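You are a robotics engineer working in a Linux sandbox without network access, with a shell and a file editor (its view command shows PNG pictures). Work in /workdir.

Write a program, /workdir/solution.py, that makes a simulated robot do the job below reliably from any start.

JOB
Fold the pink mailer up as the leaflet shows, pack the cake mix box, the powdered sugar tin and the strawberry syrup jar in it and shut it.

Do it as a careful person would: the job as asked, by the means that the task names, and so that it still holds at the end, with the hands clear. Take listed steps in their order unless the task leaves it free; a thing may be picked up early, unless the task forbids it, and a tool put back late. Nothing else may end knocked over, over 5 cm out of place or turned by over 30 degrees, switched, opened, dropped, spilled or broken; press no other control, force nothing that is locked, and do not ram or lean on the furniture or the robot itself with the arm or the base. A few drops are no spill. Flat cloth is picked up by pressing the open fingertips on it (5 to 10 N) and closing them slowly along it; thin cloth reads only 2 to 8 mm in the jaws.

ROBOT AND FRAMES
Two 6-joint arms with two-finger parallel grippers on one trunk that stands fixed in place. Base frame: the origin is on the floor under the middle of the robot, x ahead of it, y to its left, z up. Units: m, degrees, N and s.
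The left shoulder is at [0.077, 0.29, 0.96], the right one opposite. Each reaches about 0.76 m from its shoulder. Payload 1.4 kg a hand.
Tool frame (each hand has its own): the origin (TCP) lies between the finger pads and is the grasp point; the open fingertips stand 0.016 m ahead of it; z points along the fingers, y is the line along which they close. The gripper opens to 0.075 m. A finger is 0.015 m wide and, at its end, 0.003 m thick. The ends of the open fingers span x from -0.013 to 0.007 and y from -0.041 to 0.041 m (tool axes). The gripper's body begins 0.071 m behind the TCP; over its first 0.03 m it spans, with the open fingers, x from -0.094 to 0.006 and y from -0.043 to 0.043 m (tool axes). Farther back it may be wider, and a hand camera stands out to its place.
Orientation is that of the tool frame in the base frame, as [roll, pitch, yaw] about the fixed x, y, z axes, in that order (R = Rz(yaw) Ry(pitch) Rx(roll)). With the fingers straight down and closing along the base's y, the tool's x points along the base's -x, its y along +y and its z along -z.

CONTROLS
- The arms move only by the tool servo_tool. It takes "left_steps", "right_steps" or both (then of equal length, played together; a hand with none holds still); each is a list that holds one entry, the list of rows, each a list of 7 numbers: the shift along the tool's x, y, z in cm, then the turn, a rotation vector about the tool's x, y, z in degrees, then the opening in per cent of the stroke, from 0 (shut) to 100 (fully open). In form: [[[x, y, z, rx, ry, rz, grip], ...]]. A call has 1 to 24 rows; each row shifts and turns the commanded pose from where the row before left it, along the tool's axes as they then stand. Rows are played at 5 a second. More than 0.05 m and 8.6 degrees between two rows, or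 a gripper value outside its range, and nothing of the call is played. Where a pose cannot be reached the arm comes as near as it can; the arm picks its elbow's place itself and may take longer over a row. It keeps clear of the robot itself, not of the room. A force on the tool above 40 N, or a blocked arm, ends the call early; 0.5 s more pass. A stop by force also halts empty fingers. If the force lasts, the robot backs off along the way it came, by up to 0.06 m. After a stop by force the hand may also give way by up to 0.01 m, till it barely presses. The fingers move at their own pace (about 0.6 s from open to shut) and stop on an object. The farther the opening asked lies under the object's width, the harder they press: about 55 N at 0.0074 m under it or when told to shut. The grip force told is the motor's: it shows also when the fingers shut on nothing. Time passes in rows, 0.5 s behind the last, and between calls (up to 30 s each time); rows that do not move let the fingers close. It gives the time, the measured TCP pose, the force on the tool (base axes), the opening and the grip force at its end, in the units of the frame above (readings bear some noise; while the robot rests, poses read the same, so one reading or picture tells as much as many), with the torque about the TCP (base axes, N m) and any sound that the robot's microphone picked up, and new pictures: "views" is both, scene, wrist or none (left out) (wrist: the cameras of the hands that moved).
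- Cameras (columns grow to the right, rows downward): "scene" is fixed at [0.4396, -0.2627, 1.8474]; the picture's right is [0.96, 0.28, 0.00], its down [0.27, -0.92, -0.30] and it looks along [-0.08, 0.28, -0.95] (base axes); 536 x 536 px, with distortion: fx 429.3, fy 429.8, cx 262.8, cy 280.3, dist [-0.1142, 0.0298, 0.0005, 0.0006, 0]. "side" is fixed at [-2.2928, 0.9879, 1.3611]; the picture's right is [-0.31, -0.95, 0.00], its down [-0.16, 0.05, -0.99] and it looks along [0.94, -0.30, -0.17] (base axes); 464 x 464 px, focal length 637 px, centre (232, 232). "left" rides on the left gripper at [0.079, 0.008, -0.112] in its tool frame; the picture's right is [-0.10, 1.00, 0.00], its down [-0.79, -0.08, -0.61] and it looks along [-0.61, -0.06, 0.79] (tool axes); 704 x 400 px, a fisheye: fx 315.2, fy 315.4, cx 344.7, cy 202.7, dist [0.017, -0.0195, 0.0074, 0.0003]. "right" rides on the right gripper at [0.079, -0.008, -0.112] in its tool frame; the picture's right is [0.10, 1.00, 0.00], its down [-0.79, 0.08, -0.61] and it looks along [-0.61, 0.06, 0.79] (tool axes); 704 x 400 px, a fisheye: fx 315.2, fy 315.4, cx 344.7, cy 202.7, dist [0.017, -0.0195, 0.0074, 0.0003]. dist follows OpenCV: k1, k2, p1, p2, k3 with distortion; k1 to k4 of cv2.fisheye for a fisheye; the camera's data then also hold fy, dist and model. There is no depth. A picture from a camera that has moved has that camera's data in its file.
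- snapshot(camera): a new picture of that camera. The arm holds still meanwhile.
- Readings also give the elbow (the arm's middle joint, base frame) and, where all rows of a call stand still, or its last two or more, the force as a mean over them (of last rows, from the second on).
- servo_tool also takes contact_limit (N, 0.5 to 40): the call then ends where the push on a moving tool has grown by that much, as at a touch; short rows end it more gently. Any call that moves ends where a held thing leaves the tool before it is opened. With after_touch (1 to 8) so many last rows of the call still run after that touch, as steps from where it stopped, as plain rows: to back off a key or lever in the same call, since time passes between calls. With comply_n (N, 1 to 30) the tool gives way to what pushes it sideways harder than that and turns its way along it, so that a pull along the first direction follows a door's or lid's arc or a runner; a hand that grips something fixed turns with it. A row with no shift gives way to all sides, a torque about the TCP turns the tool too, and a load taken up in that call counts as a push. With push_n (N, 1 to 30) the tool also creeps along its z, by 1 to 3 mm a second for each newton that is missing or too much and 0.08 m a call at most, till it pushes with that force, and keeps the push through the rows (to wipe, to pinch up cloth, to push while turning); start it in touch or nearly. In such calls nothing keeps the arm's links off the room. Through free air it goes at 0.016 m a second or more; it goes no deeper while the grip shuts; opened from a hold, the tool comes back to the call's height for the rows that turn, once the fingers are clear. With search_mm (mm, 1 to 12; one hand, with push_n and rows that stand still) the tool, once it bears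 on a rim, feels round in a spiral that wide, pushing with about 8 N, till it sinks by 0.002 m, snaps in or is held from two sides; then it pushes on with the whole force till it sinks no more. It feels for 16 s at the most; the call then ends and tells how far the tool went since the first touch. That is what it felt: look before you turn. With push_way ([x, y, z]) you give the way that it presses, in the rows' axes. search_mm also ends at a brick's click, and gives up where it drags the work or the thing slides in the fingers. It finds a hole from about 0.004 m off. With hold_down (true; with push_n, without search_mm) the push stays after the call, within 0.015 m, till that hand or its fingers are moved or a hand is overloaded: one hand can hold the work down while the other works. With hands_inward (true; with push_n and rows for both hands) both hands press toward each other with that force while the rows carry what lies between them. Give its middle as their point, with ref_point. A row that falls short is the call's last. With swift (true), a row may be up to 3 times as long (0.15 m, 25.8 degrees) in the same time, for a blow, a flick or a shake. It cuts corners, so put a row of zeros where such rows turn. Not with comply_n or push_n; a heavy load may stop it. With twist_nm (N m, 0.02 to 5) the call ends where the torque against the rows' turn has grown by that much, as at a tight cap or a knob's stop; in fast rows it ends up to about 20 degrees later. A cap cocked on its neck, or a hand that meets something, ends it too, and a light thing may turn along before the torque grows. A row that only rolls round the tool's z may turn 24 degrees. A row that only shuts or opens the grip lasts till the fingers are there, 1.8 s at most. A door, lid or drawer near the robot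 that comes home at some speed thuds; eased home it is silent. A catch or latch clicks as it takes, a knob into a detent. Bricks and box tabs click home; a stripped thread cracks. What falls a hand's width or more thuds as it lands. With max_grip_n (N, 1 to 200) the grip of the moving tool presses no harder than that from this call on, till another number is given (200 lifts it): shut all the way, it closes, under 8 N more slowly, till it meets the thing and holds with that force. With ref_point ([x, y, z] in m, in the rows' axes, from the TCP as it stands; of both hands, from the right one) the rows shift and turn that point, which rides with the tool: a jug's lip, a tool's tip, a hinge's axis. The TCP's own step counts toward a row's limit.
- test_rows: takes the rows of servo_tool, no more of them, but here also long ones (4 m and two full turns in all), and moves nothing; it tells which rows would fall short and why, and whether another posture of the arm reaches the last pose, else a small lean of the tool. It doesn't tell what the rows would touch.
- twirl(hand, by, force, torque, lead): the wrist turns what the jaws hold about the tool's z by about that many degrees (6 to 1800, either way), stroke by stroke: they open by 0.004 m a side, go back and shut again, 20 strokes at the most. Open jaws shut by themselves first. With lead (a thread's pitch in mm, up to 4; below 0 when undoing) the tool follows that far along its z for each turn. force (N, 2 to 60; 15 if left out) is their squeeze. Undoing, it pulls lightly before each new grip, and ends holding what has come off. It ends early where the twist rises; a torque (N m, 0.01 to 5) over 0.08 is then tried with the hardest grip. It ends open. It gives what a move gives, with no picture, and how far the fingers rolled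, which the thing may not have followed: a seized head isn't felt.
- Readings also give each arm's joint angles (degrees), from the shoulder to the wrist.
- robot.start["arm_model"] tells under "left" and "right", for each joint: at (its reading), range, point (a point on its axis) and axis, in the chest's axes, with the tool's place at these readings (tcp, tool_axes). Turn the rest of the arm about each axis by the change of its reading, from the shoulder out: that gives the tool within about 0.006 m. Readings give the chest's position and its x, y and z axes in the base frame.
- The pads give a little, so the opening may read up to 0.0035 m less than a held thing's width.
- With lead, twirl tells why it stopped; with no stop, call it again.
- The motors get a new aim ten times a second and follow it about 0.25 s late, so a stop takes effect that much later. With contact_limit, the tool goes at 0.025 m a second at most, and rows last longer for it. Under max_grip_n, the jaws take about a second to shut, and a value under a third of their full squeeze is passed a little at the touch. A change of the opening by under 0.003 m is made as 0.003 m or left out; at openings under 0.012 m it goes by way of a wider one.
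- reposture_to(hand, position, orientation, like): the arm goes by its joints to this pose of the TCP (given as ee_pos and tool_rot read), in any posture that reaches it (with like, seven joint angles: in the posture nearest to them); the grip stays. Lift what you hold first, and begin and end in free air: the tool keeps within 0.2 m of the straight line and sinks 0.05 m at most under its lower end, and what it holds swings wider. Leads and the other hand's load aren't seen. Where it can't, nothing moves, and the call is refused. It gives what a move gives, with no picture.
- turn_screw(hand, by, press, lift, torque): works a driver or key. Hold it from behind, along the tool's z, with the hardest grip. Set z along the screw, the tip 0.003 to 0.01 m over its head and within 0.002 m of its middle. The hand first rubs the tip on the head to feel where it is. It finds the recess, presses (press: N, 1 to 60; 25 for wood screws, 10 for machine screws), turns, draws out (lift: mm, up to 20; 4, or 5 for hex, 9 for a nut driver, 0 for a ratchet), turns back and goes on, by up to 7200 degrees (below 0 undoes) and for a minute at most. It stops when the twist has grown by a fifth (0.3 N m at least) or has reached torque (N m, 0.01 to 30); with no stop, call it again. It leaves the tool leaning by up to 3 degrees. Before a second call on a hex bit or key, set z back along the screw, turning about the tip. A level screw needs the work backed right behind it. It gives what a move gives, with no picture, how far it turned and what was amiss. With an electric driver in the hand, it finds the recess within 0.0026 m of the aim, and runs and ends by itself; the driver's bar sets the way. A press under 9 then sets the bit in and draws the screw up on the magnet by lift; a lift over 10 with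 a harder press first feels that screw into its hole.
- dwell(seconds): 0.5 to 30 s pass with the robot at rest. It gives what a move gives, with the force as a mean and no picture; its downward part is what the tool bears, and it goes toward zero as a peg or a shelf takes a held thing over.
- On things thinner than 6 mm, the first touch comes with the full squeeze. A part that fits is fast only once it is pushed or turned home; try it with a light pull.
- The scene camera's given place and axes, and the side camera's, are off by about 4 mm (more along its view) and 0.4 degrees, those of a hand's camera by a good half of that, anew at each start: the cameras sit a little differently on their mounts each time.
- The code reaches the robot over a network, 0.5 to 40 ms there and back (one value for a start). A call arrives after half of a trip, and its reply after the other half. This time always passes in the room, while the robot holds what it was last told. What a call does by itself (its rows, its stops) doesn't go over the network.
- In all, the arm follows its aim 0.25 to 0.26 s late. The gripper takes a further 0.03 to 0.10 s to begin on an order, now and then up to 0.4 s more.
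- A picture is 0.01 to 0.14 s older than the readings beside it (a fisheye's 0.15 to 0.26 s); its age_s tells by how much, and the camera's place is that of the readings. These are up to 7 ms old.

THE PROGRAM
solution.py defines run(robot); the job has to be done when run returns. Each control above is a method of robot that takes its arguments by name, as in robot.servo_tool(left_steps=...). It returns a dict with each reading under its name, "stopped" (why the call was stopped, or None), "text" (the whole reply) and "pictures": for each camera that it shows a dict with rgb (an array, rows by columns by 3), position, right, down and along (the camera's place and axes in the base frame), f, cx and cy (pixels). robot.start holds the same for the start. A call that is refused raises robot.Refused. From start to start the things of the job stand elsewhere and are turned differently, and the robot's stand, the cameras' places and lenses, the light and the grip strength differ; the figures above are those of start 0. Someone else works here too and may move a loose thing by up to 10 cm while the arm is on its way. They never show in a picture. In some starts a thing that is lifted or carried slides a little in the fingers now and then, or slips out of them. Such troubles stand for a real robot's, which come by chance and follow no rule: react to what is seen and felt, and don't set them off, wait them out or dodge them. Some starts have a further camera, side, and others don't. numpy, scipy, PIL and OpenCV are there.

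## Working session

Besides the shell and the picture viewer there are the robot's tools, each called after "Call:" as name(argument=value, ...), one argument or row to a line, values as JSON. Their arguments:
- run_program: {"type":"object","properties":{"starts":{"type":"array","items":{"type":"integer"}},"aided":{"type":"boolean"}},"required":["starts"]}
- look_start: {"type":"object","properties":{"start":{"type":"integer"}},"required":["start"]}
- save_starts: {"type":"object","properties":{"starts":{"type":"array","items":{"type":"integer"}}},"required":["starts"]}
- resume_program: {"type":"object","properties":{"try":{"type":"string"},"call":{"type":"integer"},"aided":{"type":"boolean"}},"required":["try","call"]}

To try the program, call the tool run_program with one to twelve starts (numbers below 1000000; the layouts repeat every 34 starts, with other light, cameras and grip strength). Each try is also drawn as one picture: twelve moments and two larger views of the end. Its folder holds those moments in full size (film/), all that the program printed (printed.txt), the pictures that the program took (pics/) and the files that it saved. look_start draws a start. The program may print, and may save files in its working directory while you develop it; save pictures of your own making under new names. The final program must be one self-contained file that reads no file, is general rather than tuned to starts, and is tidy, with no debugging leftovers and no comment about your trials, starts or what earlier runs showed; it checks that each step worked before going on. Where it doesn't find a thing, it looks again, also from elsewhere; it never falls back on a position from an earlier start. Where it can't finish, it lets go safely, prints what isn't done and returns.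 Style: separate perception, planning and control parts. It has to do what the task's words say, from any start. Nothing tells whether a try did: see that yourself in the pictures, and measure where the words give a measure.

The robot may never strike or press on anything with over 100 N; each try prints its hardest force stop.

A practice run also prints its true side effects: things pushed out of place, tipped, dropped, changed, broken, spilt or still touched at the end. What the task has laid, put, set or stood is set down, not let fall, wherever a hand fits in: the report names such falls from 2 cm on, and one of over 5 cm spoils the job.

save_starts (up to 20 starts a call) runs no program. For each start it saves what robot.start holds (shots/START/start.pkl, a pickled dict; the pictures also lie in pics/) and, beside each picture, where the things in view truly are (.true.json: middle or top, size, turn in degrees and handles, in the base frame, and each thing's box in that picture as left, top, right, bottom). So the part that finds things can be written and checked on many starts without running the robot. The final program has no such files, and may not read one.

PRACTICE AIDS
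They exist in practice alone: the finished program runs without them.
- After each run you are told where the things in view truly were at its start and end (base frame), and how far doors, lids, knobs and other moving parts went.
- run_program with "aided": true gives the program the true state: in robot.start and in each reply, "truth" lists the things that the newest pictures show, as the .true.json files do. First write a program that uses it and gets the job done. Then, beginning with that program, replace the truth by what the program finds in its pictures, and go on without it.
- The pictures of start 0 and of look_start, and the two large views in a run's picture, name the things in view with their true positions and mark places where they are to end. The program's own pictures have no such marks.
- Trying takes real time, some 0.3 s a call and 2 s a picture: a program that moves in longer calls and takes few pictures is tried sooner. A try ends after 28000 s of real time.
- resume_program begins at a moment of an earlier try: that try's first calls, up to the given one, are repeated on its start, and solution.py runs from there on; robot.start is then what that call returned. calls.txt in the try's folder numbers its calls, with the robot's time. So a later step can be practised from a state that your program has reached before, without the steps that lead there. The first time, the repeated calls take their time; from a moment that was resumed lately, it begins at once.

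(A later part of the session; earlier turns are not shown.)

```bash
cd /workdir && cat src/k_job.py && cat src/i_control.py
```

```text
# ---------------------------------------------------------------------------------------------
# The job
# ---------------------------------------------------------------------------------------------

class Job(Hands):
    """The steps of the job. Each is checked by a look, and tried again if it did not work."""

    def steps(self):
        return ([('finding the things', self.get_bearings)] +
                [('creasing a side', self.fold, ('inner', side)) for side in SIDES] +
                [('raising the front wall', self.fold, 'front')] +
                [(f'folding a {ear} in', self.fold, (ear, side)) for ear in ('back ear', 'front ear') for side in SIDES] +
                [('raising the back wall', self.raise_back)] +
                [('rolling a side in', self.lock_side)] * len(SIDES) +
                [('packing the goods', self.pack)] * len(GOODS) +
                [('folding a wing', self.fold, ('wing', side)) for side in SIDES] +
                [('shutting the lid', self.close), ('putting the board back', self.put_board_back)])

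    def work(self, first=0):
        steps = self.steps()
        for k, (_, step, *args) in list(enumerate(steps))[first:]:
            self.made, self.shunned = [], []
            self.begin(k, step, args)  # dev
            try:
                step(*args)
            except Exception as trouble:
                print(traceback.format_exc()[-600:] if not isinstance(trouble, Trouble) else '', end='')  # dev
                print(f'Stopped: {trouble}. Not done:', ', '.join(dict.fromkeys(name for name, *_ in steps[k:])))
                break
        self.clear_away()

    def clear_away(self):
        self.withdraw(HANDS)
        try:
            self.go({hand: replace(PARKED[hand], width=OPEN) for hand in HANDS})
        except Trouble as trouble:
            print(f'The arms stay where they are: {trouble}')

    def whim_for(self, move):
        return 0 if move in (self.drag, self.carry) else min(0.12 * self.made.count(move), 0.36)

    def attempt(self, move, *args):
        """Makes a move, in another way if this step has made it before; if it breaks off, the hands withdraw."""
        Option.whim = self.whim_for(move)
        self.made.append(move)
        try:
            return move(*args)
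        except Trouble as trouble:
            print(f'A move broke off: {trouble}')
            self.shunned += [place_of(self.mailer.pose)] * isinstance(trouble, Barred)
            self.withdraw()
        finally:
            Option.whim = 0
            self.eyes.pushed(6, 2.5, 1)

    def get_bearings(self):
        """Looks round from high up, and then at the blank from many sides, which shows the arms' errors."""
        views = [self.eyes.view(hand, self.rig.robot.start['pictures'][hand]) for hand in HANDS]
        seen = self.eyes.discover(views)
        for toward, pitch in ((0, 15), (45, 20), (-45, 20)):
            R = rz(toward) @ ry(-pitch) @ DOWN
            self.go({hand: Way(frame(R, (310, 220 * side + toward, 990)), OPEN) for hand, side in zip(HANDS, SIDES)})
            views += [self.eyes.view(hand) for hand in HANDS]
            seen = (seen and self.eyes.follow(views[-2:])) or self.eyes.discover(views[-2:])
        self.survey() if seen else self.sweep_for_blank()
        self.eyes.take_stock(views)
        for swing, pitch, roll, far in ((30, -10, 12, 290), (-35, 15, -15, 270), (-15, -15, 17, 250), (45, 20, -8, 270)):
            views += self.watch(self.mailer.pose[:3, 3], spread=80, swing=swing, pitch=pitch, roll=roll, far=far)
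            self.eyes.follow(views[-2:])
        self.eyes.tracker.anchor()
        self.eyes.take_stock(views)
        for target in ((600, -200), (650, 300), (450, -450), (700, 0)):
            if 'board' not in [block.name for block in self.planner.blocks]:
                views += self.watch(np.array([*target, TABLE]), pitch=20, far=420)
                self.eyes.take_stock(views)
        self.view_board(40)
        self.eyes.mark_table()
        self.home = self.planner.block('board').pose

    def sweep_for_blank(self):
        for target in product((330, 480), (0, 200, -200)):
            if self.eyes.discover(self.watch(np.array([*target, TABLE]), far=450)):
                return
        raise Trouble('the mailer is not to be seen')

    def stand(self, stage):
        """Slides the mailer to where the arms can do a stage of the job, with the board out of its way."""
        target = choose_stand(self.planner, stage, self.shunned)
        if target is None:
            return
        enough = stage_value(self.planner.supposing(mailer=replace(self.mailer, pose=target)), stage, self.planner.floor) - 0.1
        misses = [np.inf] * 2
        for _ in range(8):
            miss = max(np.divide(apart(self.mailer.pose, target), (7, 2.2)))
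            if miss < 1 or miss > 0.8 * misses[-2] or (miss < 3.5 and stage_value(self.planner, stage, enough) > enough):
                return
            self.note('stand %s %s %.2f' % (stage, vec(place_of(target)), enough))  # dev
            by = clearing_shift(self.planner, target)
            if by is None:
                misses.append(miss)
                stop = next_stop(self.planner, target)
                by_wall = self.eyes.tracker.locked or (self.made.count(self.carry) < 3 and carry_plan(self.planner.supposing(floor=0.15), stop).options)
                self.attempt(self.carry if by_wall else self.drag, stop)
                self.survey()
            else:
                self.shift_board(by)

    def shift_board(self, by):
        self.attempt(self.shove, by)
        self.view_board(np.linalg.norm(by))

    def view_board(self, reach):
        """Finds the board and the goods on it anew; gives the names of the goods that are not known."""
        board = self.planner.block('board')
        elsewhere = [b.name for b in self.planner.blocks if b not in riders(self.planner)]
        views, sought = self.locate(board, reach), [good for good in GOODS if good.name not in elsewhere]
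        for swing, pitch in ((30, 10), (-30, 25), (None, None)):
            sought = self.eyes.find_goods(sought, views)
            if not sought or swing is None:
                return [good.name for good in sought]
            views = self.glance(board.pose[:3, 3], swing, pitch, 380)

    def put_board_back(self):
        for _ in range(3):
            by = (self.home - self.planner.block('board').pose)[:3, 3]
            if np.linalg.norm(by) > 25:
                self.shift_board(by)

    def fold(self, name):
        """Folds a panel till it is seen to rest far enough up."""
        stage, crush = kind(name), 22
        for _ in range(6):
            angle = self.mailer.angle(name)
            if angle >= LEAST[stage]:
                return
            self.stand('box' if stage == 'wing' else stage)
            if stage in ('wing', 'front ear'):
                self.attempt(self.wing if stage == 'wing' else self.front_ear, name[1])
            elif stage == 'inner' or angle < LIFTED:
                self.attempt(self.pinch_lift, name)
            elif stage == 'front':
                self.attempt(self.scoop, name, crush)
                crush = min(crush + 3, 30)
            else:
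                self.attempt(self.scoop, name)
            self.survey(name)
        if self.mailer.angle(name) < LEAST[stage] - 3:
            raise Trouble(f'the {stage} does not stay folded')

    def raise_back(self):
        for _ in range(3):
            if not self.planner.keeper:
                self.stand('crank')
                self.attempt(self.crank)
            if self.planner.keeper:
                self.tilt_back(87)
            self.survey('back')
            if self.planner.keeper and 85 < self.mailer.angle('back') < 89:
                return
        if not self.planner.keeper or not 83 < self.mailer.angle('back') < 91:
            raise Trouble('the back wall does not stand')

    def lock_side(self):
        """Rolls a side over its two ears till its tabs have clicked into their slots."""
        locked = [side for side in SIDES if ('outer', side) in self.eyes.tracker.locked]
        side = -locked[0] if locked else SIDES[HANDS.index(self.planner.keeper)]
        outer, rim, inner = [(name, side) for name in ('outer', 'rim', 'inner')]
        clicks = self.rig.clicks
        for _ in range(4):
            if locked and self.planner.keeper != HANDS[side < 0]:
                self.attempt(self.take_over, -side)
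                self.survey(('back ear', side))
                self.stand('box')
            rolled = self.mailer.angle(outer) > 80 and self.mailer.angle(rim) + self.mailer.angle(inner) > 160
            for last in (105, 112, 120):
                if not rolled and self.mailer.angle(('back ear', side)) < LEAST['back ear']:
                    self.attempt(self.back_ear, side, last)
                    self.survey(('back ear', side))
            self.attempt(self.reseat if rolled else self.roll, side)
            if self.rig.clicks - clicks >= 2:
                break
            self.withdraw()
            self.survey(outer, inner, outer)
        else:
            raise Trouble('the tabs of a side do not click in')
        self.eyes.tracker.lock([outer, rim, inner, ('front ear', side), ('back ear', side)])
        if locked:
            self.withdraw(HANDS)
            self.survey()

    def pack(self):
        """Packs the nearest good that is not yet in the box. One that is hard to take is first turned or brought nearer."""
        if not any(block.packed is not None for block in self.planner.blocks):
            self.view_board(30)
        loose = [self.planner.block(good.name) for good in GOODS if self.planner.block(good.name).packed is None]
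        good = min(loose, key=lambda g: min(np.linalg.norm(g.pose[:3, 3] - MOUNT[hand]) for hand in HANDS))
        self.locate(good)
        for _ in range(10):
            Option.whim = self.whim_for(self.transfer)
            move, *args = packing_move(self.planner, good)
            if move == 'shift':
                self.shift_board(*args)
            else:
                self.attempt(self.nudge if move == 'turn' else self.transfer, good, *args)
            if not self.inside(good) or self.eyes.find(good, self.survey(), 15, 15) <= SURE:
                self.locate(good)
            if self.inside(good):
                good.packed = inverse(self.mailer.pose) @ good.pose
                return
        raise Trouble(f'the {good.name} could not be packed')

    def inside(self, good):
        return outside(apply(inverse(self.mailer.pose), good.corners()), EDGES[0]).max() < 4

    def locate(self, block, reach=30):
        """Finds a thing anew, from other sides and farther round if need be. Gives the views that show it."""
        for swing, pitch, far, more in ((0, 20, 300, 0), (0, 15, 380, 100), (30, 25, 400, 130), (-30, 5, 450, 220)):
            views = self.glance(block.pose[:3, 3], swing, pitch, far + block.size[0] / 3)
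            if views and self.eyes.find(block, views, reach + more, 30 if block.name == 'board' else 90) > SURE:
                if block.name != 'board' and abs((rest := self.resting(block.pose))[2, 3] - block.pose[2, 3]) > 1:
                    block.pose = rest
                    self.eyes.find(block, views, 25, 10)
                return views
        raise Trouble(f'the {block.name} is not to be seen')

    def close(self):
        for _ in range(3):
            self.stand('box')
            self.attempt(self.shut)
            self.survey('lid', 'flap')
            if self.mailer.angle('lid') > 86:
                return
        raise Trouble('the lid does not stay shut')


def run(robot):
    Job(Rig(robot)).work()
# ---------------------------------------------------------------------------------------------
# Control
# ---------------------------------------------------------------------------------------------

STIFFNESS = np.array([80, 80, 80, 10, 10, 10.]) * 1000      # N mm for each radian
BACKLASH = np.radians([.2, .12, .07, .08, .15, .04])
FRICTION = np.radians([.39, .5, .4, .85, .72, .8])
SAG = np.radians([0, -.15, -.2, 0, 0, 0])
MAX_ROWS, ROW = 24, (49, 8.5)


class Stopped(Trouble):
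    """A move ended before its last row."""


class Barred(Stopped):
    """A move was ended before a row that the arms could not have followed."""


def read_pose(reply, hand):
    R = Rotation.from_euler('xyz', reply[hand + '_tool_rot'], degrees=True).as_matrix()
    return frame(R, np.array(reply[hand + '_ee_pos']) * 1000)


class Arm:
    """One arm: its readings, what it was last told, and the errors between readings and truth."""

    def __init__(self, hand, reply):
        self.hand = hand
        self.errors = np.zeros(15)          # joint offsets, shift of the base, shift and turn of the camera
        self.command = read_pose(reply, hand)
        self.sense = np.zeros(6)            # the way in which each joint last moved
        self.trim = np.zeros(6)
        self.holding = False                # while it is, the jaws are told to shut
        self.load = np.zeros((0, 3))        # points on what it carries, in the tool frame
        self.weight = 0.0
        self.astray = False                 # whether the robot's command may differ from `command`
        self.read(reply)
        self.goal = Way(self.pose(), self.width)

    @property
    def offsets(self):
        return self.errors[:6]

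    @property
    def base_error(self):
        return self.errors[6:9]

    def read(self, reply):
        self.q = joints_for(self.hand, read_pose(reply, self.hand))[0]
        self.force = np.array(reply[self.hand + '_force'])
        self.width = reply[self.hand + '_gripper_width'] * 1000
        lag = joints_for(self.hand, self.command)[0] - self.q
        self.slack = BACKLASH * np.clip(1.5 * lag / self.friction(self.q), -1, 1)

    def pose_at(self, q, errors=None):
        errors = self.errors if errors is None else errors
        return shift(*errors[6:9]) @ forward(self.hand, q + errors[:6])

    def pose(self):
        """Where the tool truly is."""
        return self.pose_at(self.q - self.slack)

    def recalibrate(self, errors):
        """Takes on a new estimate of the errors; the arm's goal stays where it truly is."""
        q = self.joints(self.goal.pose)[0]
        self.errors = errors.copy()
        self.goal = replace(self.goal, pose=self.pose_at(q))

    def joints(self, pose):
        """The readings at which the tool truly has this pose, and their room to the limits."""
        q, room = joints_for(self.hand, shift(*-self.base_error) @ pose)
        q = q - self.offsets
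        return q, min(room + 3, room_of(q))

    def friction(self, q, torques=0.0):
        """How far each joint trails its command; that grows with the load that it bears."""
        return FRICTION + 0.13 * np.abs(weight_torques(self.hand, q) - torques) / STIFFNESS

    def torques(self, q, w):
        """What the joints must add to press as the waypoint asks and to bear the load."""
        force = w.force + (0, 0, self.weight)
        return jacobian(self.hand, q + self.offsets).T @ np.r_[force, np.cross(w.pose[:3, :3] @ w.at, w.force)]

    def aim(self, w):
        """The command that leads to a waypoint, led on by the joints' friction and by the force to be applied."""
        q = self.joints(w.pose)[0]
        sense = np.clip(self.sense + (q - self.joints(self.goal.pose)[0]) / np.radians(.15), -1, 1)
        self.trim[sense * self.sense <= 0] = 0
        self.sense, self.goal = sense, w
        torques = self.torques(q, w)
        lead = sense * (self.friction(q, torques) + BACKLASH) + SAG + self.trim + torques / STIFFNESS
        return forward(self.hand, np.clip(q + lead, LOW, HIGH))

    def rows(self, target, count):
        """So many rows that take the command to the target."""
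        opening = 0 if self.holding else np.clip(self.goal.width / OPEN * 100, 0, 100)
        poses = [blend(self.command, target, t) for t in np.linspace(0, 1, count + 1)]
        steps = [inverse(a) @ b for a, b in zip(poses, poses[1:])]
        self.command = target
        return [[round(float(v), 5) for v in (*step[:3, 3] / 10, *turn_vector(step[:3, :3]), opening)] for step in steps]

    def miss(self):
        """By how much the goal's working point is missed."""
        return apply(self.goal.pose, self.goal.at) - apply(self.pose(), self.goal.at)

    def give(self):
        """By how many mm the working point sinks for each newton."""
        J = jacobian(self.hand, self.q)
        rise = J[2] + np.cross(J[3:].T, self.goal.pose[:3, :3] @ self.goal.at)[:, 2]
        return rise / STIFFNESS @ rise

    def lean_into_error(self):
        """Sets the lead of each joint that stands off its goal so that the next row takes it there."""
        error = self.joints(self.goal.pose)[0] - (self.q - self.slack)
        off = np.abs(error) > np.radians([.12, .12, .15, .25, .25, .4])
        short = off & (error * self.sense > 0.9 * np.abs(error))
        self.trim[short] += np.clip(0.8 * error[short], -.015, .015)
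        self.trim[off & ~short] = 0
        self.sense[off] = np.sign(error[off])

    def memory(self):
        return self.command, self.goal, self.sense.copy(), self.trim.copy()

    def recall(self, memory):
        self.command, self.goal, self.sense, self.trim = memory

    def restart(self, command):
        """Goes on from where the arm is, after a move that was not played to its end."""
        self.command, self.sense, self.trim = command, np.zeros(6), np.zeros(6)
        self.goal = Way(self.pose(), self.goal.width)


def blend_ways(a, b, t):
    return replace(b, pose=blend(a.pose, b.pose, t), width=a.width + (b.width - a.width) * t,
                   force=a.force + (b.force - a.force) * t, at=a.at + (b.at - a.at) * t)


class Rig:
    """Moves the arms along waypoints."""

    def __init__(self, robot):
        self.robot = robot
        self.reply = robot.start
        self.arms = {hand: Arm(hand, self.reply) for hand in HANDS}
        self.clicks = 0

    def move(self, paths, step=15, hold=0, carrying=False, **options):
        """Plays paths (hand -> waypoints) together, in rows of `step` mm, then `hold` rows at rest.
        Rows that the arms could not follow are never sent: the move ends before them."""
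        ways = {hand: w + w[-1:] * hold for hand, w in self._divide(paths, step).items()}
        done, count, barred = 0, len(next(iter(ways.values()))), False
        while done < count:
            before = {hand: self.arms[hand].memory() for hand in ways}
            steps, served = self._rows(ways, done, count)
            short = re.findall(r'row (\d+)', self.robot.test_rows(**steps)['text'])
            if short:
                for hand, memory in before.items():
                    self.arms[hand].recall(memory)
                count, barred = served[min(map(int, short)) - 1] - 1, True
                continue
            try:
                self._take(self.robot.servo_tool(**steps, **options), paths)
                done = served[-1] + 1
            except self.robot.Refused as refusal:
                for hand, memory in before.items():
                    self.arms[hand].recall(memory)
                raise Barred(str(refusal)) from refusal
            except Stopped as stop:
                # Card that springs off a finger is told like a lost load.
                let_go = re.search(r'row (\d+).*left the tool', str(stop))
                if carrying or not let_go:
                    raise
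                done = served[np.clip(int(let_go[1]) - 1, 0, len(served) - 1)]
        if barred:
            raise Barred('a pose is out of reach')

    def _rows(self, ways, first, count):
        """The rows of one call from waypoint `first` on, and the waypoint that each row serves."""
        rows, served = {hand: [] for hand in ways}, []
        for k in range(first, count):
            if len(served) > MAX_ROWS - 4:
                break
            aims = {hand: self.arms[hand].aim(path[k]) for hand, path in ways.items()}
            parts = int(max(max(np.divide(apart(self.arms[hand].command, aim), ROW)) for hand, aim in aims.items())) + 1
            for hand, aim in aims.items():
                rows[hand] += self.arms[hand].rows(aim, parts)
            served += [k] * parts
        return {hand + '_steps': [r] for hand, r in rows.items()}, served

    def steer(self, hand, ways, beside, most=3.5, **options):
        """Takes a hand that works against card through the waypoints one by one, and makes up by up to
        `most` N for the height that it misses. `beside` gives the other hand's path for each waypoint."""
        arm, extra = self.arms[hand], 0.0
        for w in ways:
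            self.move({hand: [replace(w, force=w.force + (0, 0, extra))], **beside(w)}, **options)
            miss = arm.miss()
            if miss[2] < -14 or np.linalg.norm(miss) > 28:
                raise Trouble('a hand is caught on something')
            extra = np.clip(extra + 0.6 * miss[2] / arm.give(), -most, most)
            self.trace(hand, [extra])  # dev

    def _divide(self, paths, step):
        paths = {hand: [self.arms[hand].goal] + list(ways) for hand, ways in paths.items()}
        count = max(map(len, paths.values()))
        paths = {hand: ways + ways[-1:] * (count - len(ways)) for hand, ways in paths.items()}
        progress = [0]
        for k in range(count - 1):
            spans = [(*apart(w[k].pose, w[k + 1].pose), np.linalg.norm(w[k].force - w[k + 1].force)) for w in paths.values()]
            progress.append(progress[-1] + max((np.array(spans) / (step, min(0.3 * step, 6.5), 3)).max(), 1e-3))
        marks = np.linspace(0, progress[-1], int(np.ceil(progress[-1])) + 1)[1:]
        places = [(min(int(p), count - 2), p) for p in np.interp(marks, progress, range(count))]
        return {hand: [blend_ways(w[k], w[k + 1], p - k) for k, p in places] for hand, w in paths.items()}

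    def _take(self, reply, hands):
        self.reply = reply
        self.clicks += sum(line.count('click') for line in reply['text'].splitlines() if line.startswith('heard'))
        for arm in self.arms.values():
            arm.read(reply)
        if reply['stopped'] or 'short' in reply['text']:
            for hand in hands:
                self.arms[hand].restart(read_pose(reply, hand))
                self.arms[hand].astray |= 'left the tool' not in (reply['stopped'] or '')
            raise Stopped(reply['stopped'] or 'a pose could not be reached')

    def realign(self, hand):
        """In free air, tells an arm its command outright, if a stop has left it in doubt or the arm is far off its goal."""
        arm = self.arms[hand]
        if arm.astray or max(np.divide(apart(arm.pose(), arm.goal.pose), (11, 4))) > 1:
            print('REALIGN', hand, arm.astray, apart(arm.pose(), arm.goal.pose))  # dev
            try:
                turned = Rotation.from_matrix(arm.command[:3, :3]).as_euler('xyz', degrees=True)
                reply = self.robot.reposture_to(hand=hand, position=(arm.command[:3, 3] / 1000).tolist(), orientation=turned.tolist())
            except self.robot.Refused:
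                return
            arm.astray = False
            self._take(reply, [hand])

    def picture(self, hand):
        return self.robot.snapshot(camera=hand)['pictures'][hand]

    def settle(self, hands, within=1.5, tries=3):
        """Works off what friction leaves between the hands and their goals."""
        for _ in range(tries):
            off = [hand for hand in hands if np.linalg.norm(self.arms[hand].miss()) > within]
            if not off:
                return
            for hand in off:
                self.arms[hand].lean_into_error()
            self.move({hand: [self.arms[hand].goal] for hand in off}, hold=1)

    def grip(self, hand, width, force=200, hold=0):
        """Sets the jaws and leaves the arm as it is; gives the width that they reach. They open only on an arm that does not press."""
        arm = self.arms[hand]
        if width and arm.holding and arm.goal.force.any():
            self.move({hand: [arm.goal.moved(arm.goal.pose)]})
        arm.holding, arm.goal = width == 0, replace(arm.goal, width=width)
        arm.load, arm.weight = np.zeros((0, 3)), 0.0
        self.move({hand: [arm.goal]}, hold=hold, max_grip_n=force)
        for _ in range(3):
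            if self.reply[hand + '_grip_force'] > 0.5 * min(force, 40) or abs(arm.width - width) < 2.5:
                break
            self.move({hand: [arm.goal]}, hold=1)
        if arm.holding:
            arm.goal = replace(arm.goal, width=arm.width)
        return arm.width
```

```bash
cd /workdir && cat src/f1_steps.py
```

```text
# ---------------------------------------------------------------------------------------------
# Planning: the moves of each step
# ---------------------------------------------------------------------------------------------

CREASE_MOMENT = {'front': 300, 'back ear': 90, 'inner': 170, 'wing': 100, 'lid': 270, 'flap': 250}     # N mm
LIFTED = 5          # from this angle on, a finger gets under a panel's edge
LEAST = {'inner': 9, 'front': 85, 'back ear': 81, 'front ear': 81, 'wing': 86}     # the angles at which panels must come to rest
WALL_LEAN = 34
HEEL = np.array([6., 0, -71])      # where the gripper's body meets a rim, in the tool frame
DRAG_PRESS, BOARD_PRESS = 9, 18     # N
PRESS_RADIUS = 66   # how far from its crease the front wall is pressed down
FLAP_GRIP = 43      # how far from its crease the flap is pushed


def kind(name):
    return name if isinstance(name, str) else name[0]


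def viewing_ways(_, target, toward, pitch, roll, far):
    """A pose from which the camera has the target in the part of its picture that the fingers leave free."""
    R = rz(toward) @ ry(-pitch) @ rx(roll) @ DOWN
    return [Way(frame(R, target - R @ (far * np.array([-sin(25), 0, cos(25)]) + CAMERA)), OPEN, room=35)]


def viewing_options(hand, target, swing=0, pitch=8, roll=0, far=340):
    """Poses round the wished one; `swing` turns the line of sight from the arm's own direction to the other side."""
    side = SIDES[HANDS.index(hand)]
    toward = np.degrees(np.arctan2(*(target - MOUNT[hand])[1::-1]))
    return [Option(0.008 * abs(a) + 0.012 * abs(b) + 0.003 * abs(c), hand, viewing_ways, target, toward - side * (swing + a), pitch + b, side * roll, far + c)
            for a, b, c in product((0, 20, -20, 40, -40), (0, 10, -10, 22, -22), (0, 50, -40, 100))]


def viewing_plan(planner, target, spread=30, **wish):
    """Both hands, or the one that is free, look at the target, each at a point `spread` to its own side."""
    left, right = (viewing_options(hand, target + (0, side * spread, 0), **wish) for hand, side in zip(HANDS, SIDES))
    plan = Plan(0) if planner.keeper else planner.supposing(floor=0).best_pair(left, right)
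    return plan if plan.options else planner.best(left + right)


def pinch_lift_ways(mailer, name, along, camera, lean, top):
    """Open jaws across a flat panel: hover, set down, and roll about the inner tip to `top` degrees."""
    E, length = mailer.crease(name), PANELS[name].length
    inner = -1 if camera == 0 else 1
    width = min(OPEN, length + 5)
    pivot = E @ shift(along, width - length - (3.5 if name == 'front' else 7), CARD)
    down = way(pivot, (0, 0, 6 * abs(sin(lean))), camera, (lean, -2), width, inner, touch=(name,))
    rolled = [replace(down, pose=pivot @ frame(rx(-a)) @ inverse(pivot) @ down.pose, angles={name: a}) for a in (0, top / 2, top)]
    return [down.moved(E, z=45), down] + [w.pressing(E, (0, 0, -n)) for w, n in zip(rolled, (20, 20, 14))]


def pinch_lift_plan(planner, name):
    places, tops = {'inner': (0, 20, -20), 'front': (30, -30, 60, -60), 'back ear': (0,)}[kind(name)], (50, 40, 32)
    return planner.best([Option(0.004 * abs(lean) + 0.65 * (abs(lean) > 15) + 0.015 * (tops[0] - top) + 0.02 * k, hand, pinch_lift_ways, name, along, camera, lean, top)
                         for hand, camera, lean, top, (k, along) in product(HANDS, (0, 180), (0, 8, -8, 15, -15, 24, -24), tops, enumerate(places))])


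def scoop_ways(mailer, name, along, camera, lean, last):
    """The inner face of one finger comes down outside a lifted panel's edge and folds it to `last` degrees."""
    E, length, first = mailer.crease(name), PANELS[name].length, mailer.angle(name)
    outer = 1 if camera == 0 else -1
    force = CREASE_MOMENT[kind(name)] / length
    ways = []
    for a in np.linspace(first, last, 9):
        radius = length - np.interp(a, [10, 60, 90], [1, 10, 15])
        behind = a - np.interp(a, [10, 25, 60, 90], [5, 10, 4, 1.5])
        w = way(E, (along, -radius * cos(behind), CARD / 2 + radius * sin(behind)), camera,
                (lean, -np.interp(a, [10, 60, 120, 160], [15, 15, 5, 0])), np.interp(a, [10, 60, 90], [45, 35, 24]),
                outer, angles={name: a}, touch=(name,))
        inward, onward = np.interp(a, [10, 50, 80], [1.2, .8, 0]) * force, (a > first) * np.interp(a, [130, 150], [0.9, 2 if name == 'front' else 1]) * force
        ways.append(w.pressing(E, (0, inward * cos(a) + onward * sin(a), onward * cos(a) - inward * sin(a))))
    return [ways[0].moved(E, y=-13, z=50), ways[0].moved(E, y=-13)] + ways


def press_way(F, place, camera, lean, touch):
    """Shut fingertips on the plane of frame F."""
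    return way(F, (*place, 4 * sin(np.hypot(*lean))), camera, lean, touch=touch)


def hold_ways(mailer, place, camera, lean, press, states):
    """Shut fingertips that press on the card while the creases pass through `states`."""
    down = press_way(mailer.pose @ shift(z=CARD), place, camera, lean, ('base', ('outer', 1), ('outer', -1)))
    return [down.moved(mailer.pose, z=45), down.pressing(mailer.pose, (0, 0, -press))] + [replace(down, angles=s) for s in states]


def hold_options(F, hand, places, make, *args, tilts=(22, 40), step=0.05):
    """Options for pressing at one of the places in frame F; each place costs `step` more than the one before."""
    toward = np.degrees(np.arctan2(*apply(inverse(F), MOUNT[hand])[1::-1]))
    leans = [(0, 0)] + list(product(tilts, (0, 35, -35, 70, -70, 105, -105)))
    return [Option(0.004 * tilt + step * k, hand, make, place, toward + camera, (tilt * cos(toward + side), tilt * sin(toward + side)), *args)
            for (k, place), (tilt, side), camera in product(enumerate(places), leans, (0, 50, -50, 95, -95))
            if tilt < 30 or abs(wrap(side - camera)) <= 125]


def scoop_plan(planner, name):
    if name == 'front':
        places, last, holds, press = (55, -55, 30, -30), 142, [(x, 22) for x in (0, 35, -35, 65, -65)], 22
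    else:
        places, last, holds, press = (0,), 163, [(name[1] * x, y) for x, y in [(-30, 80), (0, 40), (-60, 40), (60, 0), (0, 0)]], 12
    states = [{name: a} for a in (planner.mailer.angle(name), 90, 120, last)]
    workers = [Option(0.004 * abs(lean) + 0.02 * k, hand, scoop_ways, name, along, camera, lean, last)
               for hand, camera, lean, (k, along) in product(HANDS, (0, 180), (0, 15, -15, 30, -30), enumerate(places))]
    return planner.best_pair(workers, [o for hand in HANDS for o in hold_options(planner.mailer.pose, hand, holds, hold_ways, press, states)])


def overfold_ways(mailer, along, camera, lean):
    """Shut fingertips that help to press the front wall down, past the angle at which its ears meet the sides."""
    E = mailer.crease('front')
    over, down = (way(E, (along, -PRESS_RADIUS * cos(a), CARD + PRESS_RADIUS * sin(a)), camera, (lean, 0), angles={'front': a},
                      touch=('front',), room=6) for a in (138, 158))
    return [over.moved(E, z=45), over, down.pressing(E, (0, 0, -30))]


def overfold_plan(planner, side):
    return planner.best([Option(0.004 * lean + 0.002 * (60 - along), hand, overfold_ways, side * along, camera, side * lean)
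                         for hand, along, camera, lean in product(HANDS, (60, 40, 75), (0, 180, -90, 90, -135, -45), (0, 15, 25))])


def touching(w, mailer, name, force=0.0):
    """The waypoint, shifted till its fingers just touch a panel's outer face, and pushing on it."""
    F = mailer.bent(w.angles).frames()[name]
    outline = np.array(PANELS[name].outline, np.float32)
    points = apply(inverse(F) @ w.pose, hand_points(w.width)[:2 * len(FINGER)])
    near = points[np.abs(points[:, 2]) < 45]
    beyond = np.array([-cv2.pointPolygonTest(outline, (float(x), float(y)), True) for x, y, _ in near])
    depth = (near[:, 2] - 1.2 * np.maximum(beyond, 0) ** 1.5).max()
    return w.moved(F, z=-depth).pressing(F, (0, 0, force))


def clamp_ways(mailer, angle, along, camera, lean, states, height, width):
    """Jaws that come down astride the standing front wall and hold it at `angle`."""
    W = mailer.crease('front') @ about(rx(90 - angle), (0, 0, CARD / 2))
    down = way(W, (along, 0, height), camera, (lean, 0), width, touch=('front',))
    return [down.moved(W, z=60), down] + [replace(down, width=CARD, angles={'front': angle, **s}) for s in states]


def clamp_options(angle, places, states, height=45, width=50):
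    return [Option(0.004 * abs(lean) + 0.04 * k, hand, clamp_ways, angle, along, camera, lean, states, height, width)
            for hand, camera, lean, (k, along) in product(HANDS, (0, 180), (0, 15, -15, 30, -30, 42, -42), enumerate(places))]


def front_ear_ways(mailer, side, wall, camera, swing, lean, last):
    """Shut fingers that sweep a front ear round, from behind its outer face."""
    name, M = ('front ear', side), mailer.pose
    ways = []
    for a in np.linspace(mailer.angle(name) - 8, last, 9):
        angles = {'front': wall, name: a}
        point = apply(inverse(M) @ mailer.bent(angles).frames()[name], (side * 151, -110, 0))
        w = way(M, point, 90 + side * (camera + swing * (a / last - 0.5)), (side * lean[0], lean[1]), angles=angles, touch=(name,))
        ways.append(touching(w, mailer, name, 2.0 * (a > mailer.angle(name))))
    return [ways[0].moved(M, y=-14, z=55), ways[0].moved(M, y=-14)] + ways + [ways[5].moved(M, z=55)]


def front_ear_plan(planner, side, wall=86, last=162):
    workers = [Option(0.004 * np.hypot(*lean) + 0.001 * abs(camera - 90), hand, front_ear_ways, side, wall, camera, swing, lean, last)
               for hand, camera, swing, lean in product(HANDS, (90, 120, 150, 180, 210), (0, 60), [(0, 0), (15, 0), (28, 0), (15, -15), (15, 15)])]
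    return planner.best_pair(workers, clamp_options(wall, [-side * x for x in (45, 25, 65)], [{('front ear', side): a} for a in (0, last)]))


def back_ear_ways(mailer, side, lean, tilt, last):
    """Shut fingers that bend a standing back ear inward, from behind its outer face."""
    name, M, ways = ('back ear', side), mailer.pose, []
    for a in np.linspace(mailer.angle(name) - 8, last, 6):
        point = apply(inverse(M) @ mailer.bent({name: a}).frames()[name], (side * 148, 110, 0))
        w = way(M, point, -90, (side * lean, -tilt), angles={name: a}, touch=(name,))
        ways.append(touching(w, mailer, name, 2.0 * (a > mailer.angle(name))))
    return [ways[0].moved(M, x=side * 12, y=-30, z=50), ways[0].moved(M, x=side * 12)] + ways


def back_ear_plan(planner, side, last):
    return planner.best([Option(0.004 * lean + 0.01 * (34 - tilt), HANDS[side > 0], back_ear_ways, side, lean, tilt, last)
                         for lean, tilt in product((0, 12, 24), (34, 26))])


def crank_ways(mailer, side, spot, lean, stroke, back, splay, ahead, stop=92):
    """Jaws that take a standing back ear at `spot`. They first turn with it, so that the back wall rises
    by `stroke` while the mailer slides `ahead`, and then press it down to its stop while it pivots between
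    them and the hand leans `back`. The ear is splayed, to keep the fingers off the front ear."""
    name, M, first = ('back ear', side), mailer.pose, mailer.angle('back')
    ear = mailer.bent({name: 90}).frames()[name]
    point = apply(inverse(M) @ ear, (side * spot[0], spot[1], CARD / 2))
    start = way(M, point, -90, (0, lean), CARD, angles={name: 90, 'back': first}, touch=(name,))
    pad = np.array([-4, 0, 8])

    def turned(wall, part, slip=0.0):
        angles, carry = {name: 90 - part * splay, 'back': wall}, shift(*part * ahead * M[:3, 1])
        pose = carry @ mailer.bent(angles).frames()[name] @ inverse(ear) @ start.pose @ about(ry(slip), pad)
        return replace(start, pose=pose, angles=angles, carry=carry)

    rise = []
    for t in np.linspace(0, 1, 5):
        w = turned(first + t * stroke, t)
        rise.append(w.pressing(M, np.array([0, min(ahead / 8, 3), -6]) * (t > 0), apply(inverse(w.pose) @ w.carry @ M, (side * 90, 5, 0))))
    rest = stop - first - stroke
    press = [turned(stop - rest + t * rest, 1, t * rest + t * t * back).pressing(M, (0, -2, -11), pad) for t in np.linspace(0, 1, 5)]
    opened = replace(start, width=40)
    return [opened.moved(M, y=-25, z=45), opened] + rise + press


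def crank_side(mailer):
    """The side of the ear by which the back wall is raised: that toward which the mailer lies or points."""
    return -1 if mailer.pose[1, 3] + 3 * wrap(heading(mailer.pose) + 90) > 0 else 1


def crank_plan(planner, ahead):
    side = crank_side(planner.mailer)
    return planner.best([Option(0.03 * max(60 - lean - end, 0) + 0.005 * (back + splay - 18), HANDS[side > 0], crank_ways,
                                side, (149, 101), lean, lean + end, back, splay, ahead)
                         for lean, end, back, splay in product(range(-6, 25, 3), (48, 45, 42), (0, 4, 8), (18, 23))])


def roll_ways(mailer, side, along, camera, lean, tilt, radius=26):
    """Shut fingers lift a side by its edge. Then the jaws part, and the inner finger rolls it over the
    ears, close to the rim so that the rim takes its share of the bend, and closes it against the outer one."""
    outer, rim, inner = ('outer', side), ('rim', side), ('inner', side)
    E, first, start = mailer.crease(outer), mailer.angle(outer), mailer.angle(inner) + mailer.angle(rim)
    touch = (outer, rim, inner)
    finger = -1 if camera == 0 else 1

    def state(wall, top):
        share = max(np.interp(top - min(start, 20), [0, 24, 100, 170], [0, 12, 80, 85]), mailer.angle(rim))
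        return {outer: max(wall, first), rim: share, inner: top - share}

    def spot(angles, r):
        return apply(inverse(E) @ mailer.bent(angles).frames()[inner], (side * (188 + r), side * along, 0))

    def lifting(wall, top, overlap, width):
        angles = state(wall, top)
        edge, slope = spot(angles, 71), max(angles[outer] + top, 90 - tilt)
        overlap = min(overlap, (edge[2] - 6) / sin(slope))
        point = edge + overlap * np.array([0, cos(slope), -sin(slope)]) - (4 - width / 10) * np.array([0, sin(slope), cos(slope)])
        w = way(E, point, camera, (lean, -tilt), width, finger, angles=angles, touch=touch)
        return w.pressing(E, np.array([0, 1.4, 1.3 * cos(wall + 20)]) * (wall > 0))

    def pushing(wall, top, r, back, width, force):
        angles = state(wall, top)
        w = way(E, spot(angles, r), camera, (lean, -back), width, finger, angles=angles, touch=touch)
        return touching(w, mailer, inner).pressing(E, (0, *force))

    if first + start < 100:
        lift = [lifting(wall, start + more, overlap, width)
                for wall, more, overlap, width in [(0, 0, 20, 0), (5, 14, 20, 0), (15, 27, 24, 0), (35, 27, 28, 10), (55, 26, 30, 30)]]
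        lift += [pushing(72, start + 21, 38, 24, 52, (1.3, 0)), pushing(86, start + 18, radius, 20, 56, (1.8, -1)),
                 pushing(90, start + 35, radius, 18, 58, (2.8, -3))]
        lift = [lift[0].moved(E, y=-50, z=50), lift[0].moved(E, y=-16)] + lift
    else:
        lift = [pushing(first + part * (90 - first), start + more, radius, 20, 56, force)
< truncated lines 247-300 >
...lace(grasp, pose=pose @ grasp.pose, **changes)


def take_ways(grasp, source):
    down = set_at(grasp, source)
    return [down.moved(down.pose, z=-15).moved(source, z=50), down]


def pack_ways(mailer, good, lean, spin, skew):
    """Take a good from where it stands, and set it in its place in the box."""
    grasp, target = grasp_of(good, lean), mailer.pose @ frame(rz(skew), (*PLACES[good.name][0], CARD))
    put = set_at(grasp, target, width=good.size[0] + 7, room=1, touch=tuple(PLACES))
    return take_ways(grasp, good.pose @ frame(rz(spin))) + [put.moved(target, y=-20, z=100), put.moved(target, y=-3, z=45), put]


def pack_plan(planner, good):
    leans, spins, skews = PLACES[good.name][1], range(0, 360, 20 if good.round else 180), (0, 15, -15) if good.round else (0,)
    across = {hand: max(-side * good.pose[1, 3], 0) / 1000 for hand, side in zip(HANDS, SIDES)}
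    return planner.best([Option(0.004 * abs(skew) + 0.02 * abs(lean - leans[0]) + across[hand], hand, pack_ways, good, lean, spin, skew)
                         for hand, lean, spin, skew in product(HANDS, leans, spins, skews)])


def free_spots(planner, good, hand, far):
    """Poses on the table or the board, about `far` from the arm's foot, where a good may stand for a while."""
    board = planner.block('board')
    spots = np.array(list(product(range(280, 700, 20), range(-560, 560, 20), [TABLE])), float)
    radial = np.degrees(np.arctan2(*(spots - MOUNT[hand]).T[1::-1]))
    rim = np.vstack([good.outline, (good.outline + np.roll(good.outline, 1, 0)) / 2])
    poses, worth = [], []
    for spin in (0,) if good.round else (0, 30, -30, 60, -60):
        turns = np.array([rz(a - 90 + spin) for a in radial])
        feet = spots[:, None] + (turns[:, :, :2] @ rim.T).transpose(0, 2, 1)
        on_board = -outside(apply(inverse(board.pose), spots), board.edges) - 35
        room = np.minimum(outside(apply(inverse(board.pose), feet), board.edges).min(1) - 12, -outside(spots, planner.table) - 25)
        room = np.minimum(np.maximum(room, on_board), outside(apply(inverse(planner.mailer.pose), feet), EDGES[0]).min(1) - 40)
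        for b in planner.blocks:
            if b is not good and b is not board:
                room = np.minimum(room, outside(apply(inverse(b.pose), feet), b.edges).min(1) - 15)
        for k in np.flatnonzero(room > 0):
            poses.append(frame(turns[k], spots[k] + (0, 0, board.size[2] * (on_board[k] > 0))))
            worth.append(min(room[k], 25) - 0.15 * abs(np.linalg.norm(spots[k, :2] - MOUNT[hand][:2]) - far) - 0.2 * abs(spin))
    chosen = []
    for k in np.argsort(worth)[::-1]:
        if len(chosen) < 10 and all(max(np.divide(apart(poses[k], c), (45, 20))) > 1 for c in chosen):
            chosen.append(poses[k])
    return chosen


def fetch_ways(_, good, grasp, spin, target=None):
    """Take a good and, if there is a target, set it down there."""
    ways = take_ways(grasp, good.pose @ frame(rz(spin)))
    if target is not None:
        over, put = take_ways(replace(grasp, width=min(OPEN, good.size[0] + 14)), target)
        ways += [over, put.moved(target, z=25), put]
    return ways


def take_plan(planner, good, hand):
    """Takes a good in whatever grasp reaches it."""
    slants = [(0, 0)] if good.round else list(product((0, 8, -8, 15, -15), (0, 10, -10, 18, -18)))
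    grasps = [(0.003 * lean + 0.025 * np.hypot(*slant), grasp_of(good, lean, *slant)) for lean, slant in product((0, 15, 30, 42, 50, 55), slants)]
    spins = range(0, 360, 10 if good.round else 180)
    return planner.best([Option(cost, hand, fetch_ways, good, grasp, spin) for (cost, grasp), spin in product(grasps, spins)])


def take_value(planner, moved, good):
    """How well a good could be taken if things stood elsewhere; `moved` gives their motions by name."""
    supposed = planner.supposing(floor=0, blocks=[b.at(moved.get(b.name, np.eye(4)) @ b.pose) for b in planner.blocks])
    return max(take_plan(supposed, supposed.block(good.name), hand).value for hand in HANDS)


def fetch_plan(planner, good):
    """Takes a far good and sets it down where it can be taken anew."""
    for plan in sorted((take_plan(planner, good, hand) for hand in HANDS), key=lambda p: -p.value):
        for take in plan.options:
            lean = np.degrees(np.arccos(-take.args[1].pose[2, 2]))
            for spot in free_spots(planner, good, take.hand, np.interp(lean, [30, 55], [440, 560])):
                puts = planner.best([Option(take.cost, take.hand, fetch_ways, *take.args, spot @ frame(rz(spin)))
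                                     for spin in range(0, 360, 20 if good.round else 180)], floor=min(plan.value, 0.6 - take.cost) - 0.01)
                if puts.options and pack_plan(planner.supposing(floor=0.4), good.at(spot)).options:
                    return puts
    return Plan(planner.floor)


def nudge_ways(_, place, camera, lean, good):
    """Shut fingertips push one end of the cake box aside, so that it turns."""
    start = way(good.pose, (*place, 13), camera, lean, touch=('board',), room=5)
    end = replace(start.moved(good.pose, x=-np.sign(place[0]) * 48, y=-np.sign(place[1]) * 6), touch=('board', good.name))
    return [start.moved(good.pose, z=50), start, end.pressing(good.pose, (-np.sign(place[0]), 0, 0))]


def nudge_plan(planner, good):
    """Turns a cake box that lies across the arms' way toward one of them."""
    plans, now = [Plan(planner.floor)], take_value(planner, {}, good)
    others = [b for b in planner.blocks if b.name in PLACES and b is not good]
    for face, end in product(SIDES, SIDES):
        motion = good.pose @ about(rz(face * end * 27), (0, -end * 25, 0)) @ inverse(good.pose)
        foot = apply(motion @ good.pose, np.c_[np.vstack([good.outline, good.outline * (1, 0)]), np.zeros(8)])
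        gain = take_value(planner, {good.name: motion}, good) - now
        if gain > 0.15 and all(outside(apply(inverse(b.pose), foot), b.edges).min() > 0 for b in others):
            plan = planner.supposing(floor=0.3).best([o for hand in HANDS for o in hold_options(
                good.pose, hand, [(face * 43, end * 42)], nudge_ways, good, tilts=(22, 40, 50))])
            plans += [Plan(min(plan.value, now + gain), plan.options)] * bool(plan.options)
    return max(plans, key=lambda p: p.value)


def shove_ways(_, place, camera, lean, board, by):
    """Shut fingertips press on the board and take it along."""
    down = press_way(board.pose @ shift(z=board.size[2]), place, camera, lean, ('board',))
    along = [replace(down.moved(np.eye(4), *by * t), touch=('board', 'palm', *PLACES)) for t in (0.5, 1)]
    return [down.moved(board.pose, z=45), down] + along + [along[-1].moved(board.pose, z=45)]


def shove_plan(planner, by):
    """Shifts the board by a vector. The nearer the fingers are to the line along which its middle goes, the less it turns."""
    board = planner.block('board')
    x, y, _ = unit(by) @ board.pose[:3, :3]
    places = sorted(product((-110, -80, -45, 0, 45, 80, 110), (-62, 0, 62)), key=lambda p: abs(p[0] * y - p[1] * x) - 0.2 * (p[0] * x + p[1] * y))
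    return planner.best([o for hand in HANDS for o in hold_options(board.pose, hand, places, shove_ways, board, by, tilts=(22, 40, 52), step=0.025)])


def wing_ways(mailer, side, swing, start, end, last=174, radius=47):
    """Shut fingertips sweep a wing forward and round onto the lid. They push low down, so that the lid gives little."""
    name, M, first = ('wing', side), mailer.pose, mailer.angle(('wing', side))
    ways = []
    for a in np.r_[first - 6, np.linspace(first + 15, last, 9)]:
        angles = {name: a, 'lid': mailer.angle('lid') + 7 * cos(a) * (a > first)}
        point = apply(inverse(M) @ mailer.bent(angles).frames()[name], (side * (97 + radius), 200, 0))
        lean = side * np.interp(a, [0, 70, 170], [start[0], 30, end[0]]), -np.interp(a, [15, 140], [start[1], end[1]])
        w = way(M, point, -90 - side * swing * np.clip(a / 140, 0, 1), lean, angles=angles, touch=(name, 'lid'))
        ways.append(touching(w, mailer, name, CREASE_MOMENT['wing'] / radius * (a > first)))
    return [ways[0].moved(M, x=side * 45, y=12, z=25), ways[0].moved(M, y=12)] + ways + [ways[6].moved(M, x=side * 30, y=-25, z=30)]


def wing_plan(planner, side):
    workers = [Option(0.002 * abs(swing) + 0.005 * start[1], HANDS[side > 0], wing_ways, side, swing, start, end)
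               for swing, start, end in product((0, 30, -30), ((25, 0), (35, 0), (35, 10), (42, 20)), ((25, 50), (10, 50)))]
    states = [{('wing', side): a} for a in (0, 90, 160)]
    return planner.best_pair(workers, clamp_options(planner.mailer.angle('front'), [-side * x for x in (30, 55, 75)], states, 52, 24))


def twist_ways(mailer, along, skew, last):
    """Jaws that take the flap by its edge and turn it forward, while the lid stays where it is."""
    def holding(lid, flap, width=CARD):
        angles = {'lid': lid, 'flap': flap}
        F = mailer.bent(angles).frames()['flap'] @ frame(rx(-90), (along, 336, CARD / 2))
        return way(F, (0, 0, -22), 90 - 90 * np.sign(skew), (skew, 0), width, angles=angles, touch=('flap',), room=8)

    start, free = holding(mailer.angle('lid'), mailer.angle('flap'), 44), holding(5, last, 30)
    turned = [holding(3, a).pressing(mailer.pose, (0, 1, -4)) for a in np.linspace(mailer.angle('flap') + 12, last, 6)]
    return [start.moved(start.pose, z=-40), start] + turned + [free, free.moved(free.pose, z=-55)]


def over_lid(mailer, along, skew, lid, flap, lean, slack):
    """Jaws across the crease between lid and flap: one tip on the flap, the other `slack` off the lid."""
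    angles = {'lid': lid, 'flap': flap}
    frames, F = mailer.bent(angles).frames(), mailer.pose @ frame(rx(lean))
    point = apply(frames['flap'], (along, 269.5 + FLAP_GRIP, 0))
    width = apply(inverse(frames['lid']), point)[2] / -(frames['lid'][:3, 2] @ F[:3, 1]) + slack
    camera = 90 - 90 * np.sign(skew)
    return way(F, apply(inverse(F), point), camera, (skew, 0), width, int(cos(camera)), angles=angles, touch=('lid', 'flap'), room=5)


def lid_ways(mailer, first, along, skew, final, tuck=128):
    """The jaws bend the flap under the lid, swing the lid down by it and lead the flap in behind the front
    wall. Then the lower fingertip comes off, and the upper one takes the lid home."""
    M = mailer.pose
    fold = [over_lid(mailer, along, skew, 3, first, 0, 27).moved(M, z=14)]
    for lid, flap, slack, force in [(5, first + 3, 27, (0.3, -5)), (8, 96, 26, (0.7, -5.5)), (7, 114, 26, (1, -5.5)),
                                    (5, tuck + 4, 22, (1, -4.5)), (6, tuck + 3, 0, (0.5, -3))]:
        fold.append(over_lid(mailer, along, skew, lid, flap, 0, slack).pressing(M, (0, *force)))
    spot = apply(inverse(mailer.bent(fold[-1].angles).frames()['lid']) @ fold[-1].pose, fold[-1].at * (1, -1, 1))

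    def on_lid(lid, flap, gap, press):
        angles = {'lid': lid, 'flap': flap}
        frames = mailer.bent(angles).frames()
        upper = apply(inverse(M) @ frames['lid'], spot)
        lower = apply(inverse(M) @ frames['flap'], (along, 269.5 + np.interp(gap, [0, 25], [FLAP_GRIP, 12]), -gap))
        _, y, z = upper - lower
        F = M @ frame(rx(np.degrees(np.arctan2(z, y))), upper)
        w = way(F, (0, 0, 0), 90 - 90 * np.sign(skew), (np.interp(lid, [10, 60], [skew, final]), 0), np.hypot(y, z), -np.sign(skew),
                angles=angles, touch=('lid', 'flap'), room=4)
        return w.pressing(M, (0, 0, -press), w.at * (1, gap > 0, 1))

    swing = [on_lid(*state) for state in [(18, tuck + 2, 0, 2.2), (33, tuck + 1, 0, 2.4), (47, tuck, 0, 2.6), (59, tuck - 3, 0, 3), (68, 115, 0, 3)]]
    home = [on_lid(*state) for state in [(70, 105, 4, 3), (73, 101, 14, 3), (81, 96, 24, 3.5), (90, 90, 25, 4)]]
    return [fold[0].moved(fold[0].pose, z=-35)] + fold + swing + home + [home[-1].moved(M, z=70)]


def lid_plan(planner):
    """One hand turns the flap level, and the other one takes it over from there."""
    mailer, plans = planner.mailer, [Plan(planner.floor)]
    for (hand, side), last in product(zip(HANDS, (-1, 1)), (80, 70)):
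        shut = planner.best([Option(0.004 * (skew + final) + 0.002 * along, hand, lid_ways, last, side * along, side * skew, side * final)
                             for along, skew, final in product((15, 30), (26, 33, 40), (8, 16, 26))])
        if shut.options:
            beside = planner.rate(hand, shut.ways(mailer)[hand][:3])[1]
            twists = [Option(0.003 * skew + 0.002 * abs(along - 50), OTHER[hand], twist_ways, -side * along, -side * skew, last)
                      for along, skew in product((50, 65, 35), (32, 42, 50))]
            twist = planner.best([o for o in twists if arms_gap(planner.rate(o.hand, o.ways(mailer)[-3:])[1], beside) > 0.5])
            if twist.options:
                plans.append(Plan(min(shut.value, twist.value) - 0.02 * (80 - last), twist.options + shut.options))
    return max(plans, key=lambda p: p.value)


def drag_ways(mailer, place, camera, lean, target):
    """Shut fingertips press on the base and go along with it to the target pose."""
    over, down = hold_ways(mailer, place, camera, lean, DRAG_PRESS, [])
    motions = [blend(mailer.pose, target, t) @ inverse(mailer.pose) for t in np.linspace(0, 1, 4)]
    ways = [replace(down, pose=m @ down.pose, carry=m) for m in motions]
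    return [over] + ways + [ways[-1].moved(target, z=45)]


def drag_plan(planner, target):
    places = [(140, 0), (130, -30), (140, 35), (90, -40), (75, 30), (80, 110), (70, 200)]
    left, right = (hold_options(planner.mailer.pose, hand, [(side * x, y) for x, y in places], drag_ways, target) for hand, side in zip(HANDS, (-1, 1)))
    first = []
    for _ in range(4):
        first += planner.best([o for o in right if o not in first]).options
    return planner.best_pair(first, left)


def side_ways(mailer, side):
    down = astride(mailer, side, 30, 30)
    return [down.moved(down.pose, z=-75), down]


def carry_ways(mailer, target, make, *args):
    """Jaws that take a wall in the way that `make` gives, and go along with it to the target pose."""
    over, down = make(mailer, *args)
    motions = [blend(mailer.pose, target, t) @ inverse(mailer.pose) for t in np.linspace(0, 1, 4)]
    return [over, down] + [replace(down, pose=m @ down.pose, carry=m) for m in motions] + [replace(over, pose=motions[-1] @ over.pose, carry=motions[-1])]


def carry_plan(planner, target):
    """Slides the mailer by a rolled side or, while there is none, by the front wall if that stands."""
    mailer = planner.mailer
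    grasps = [Option(0, HANDS[side > 0], side_ways, side) for side in SIDES if mailer.angle(('outer', side)) > 70]
    if not grasps and mailer.angle('front') > 60:
        grasps = clamp_options(mailer.angle('front'), (0, 35, -35, 65, -65), [], width=40)
    return planner.best([Option(o.cost, o.hand, carry_ways, target, o.make, *o.args) for o in grasps])
```

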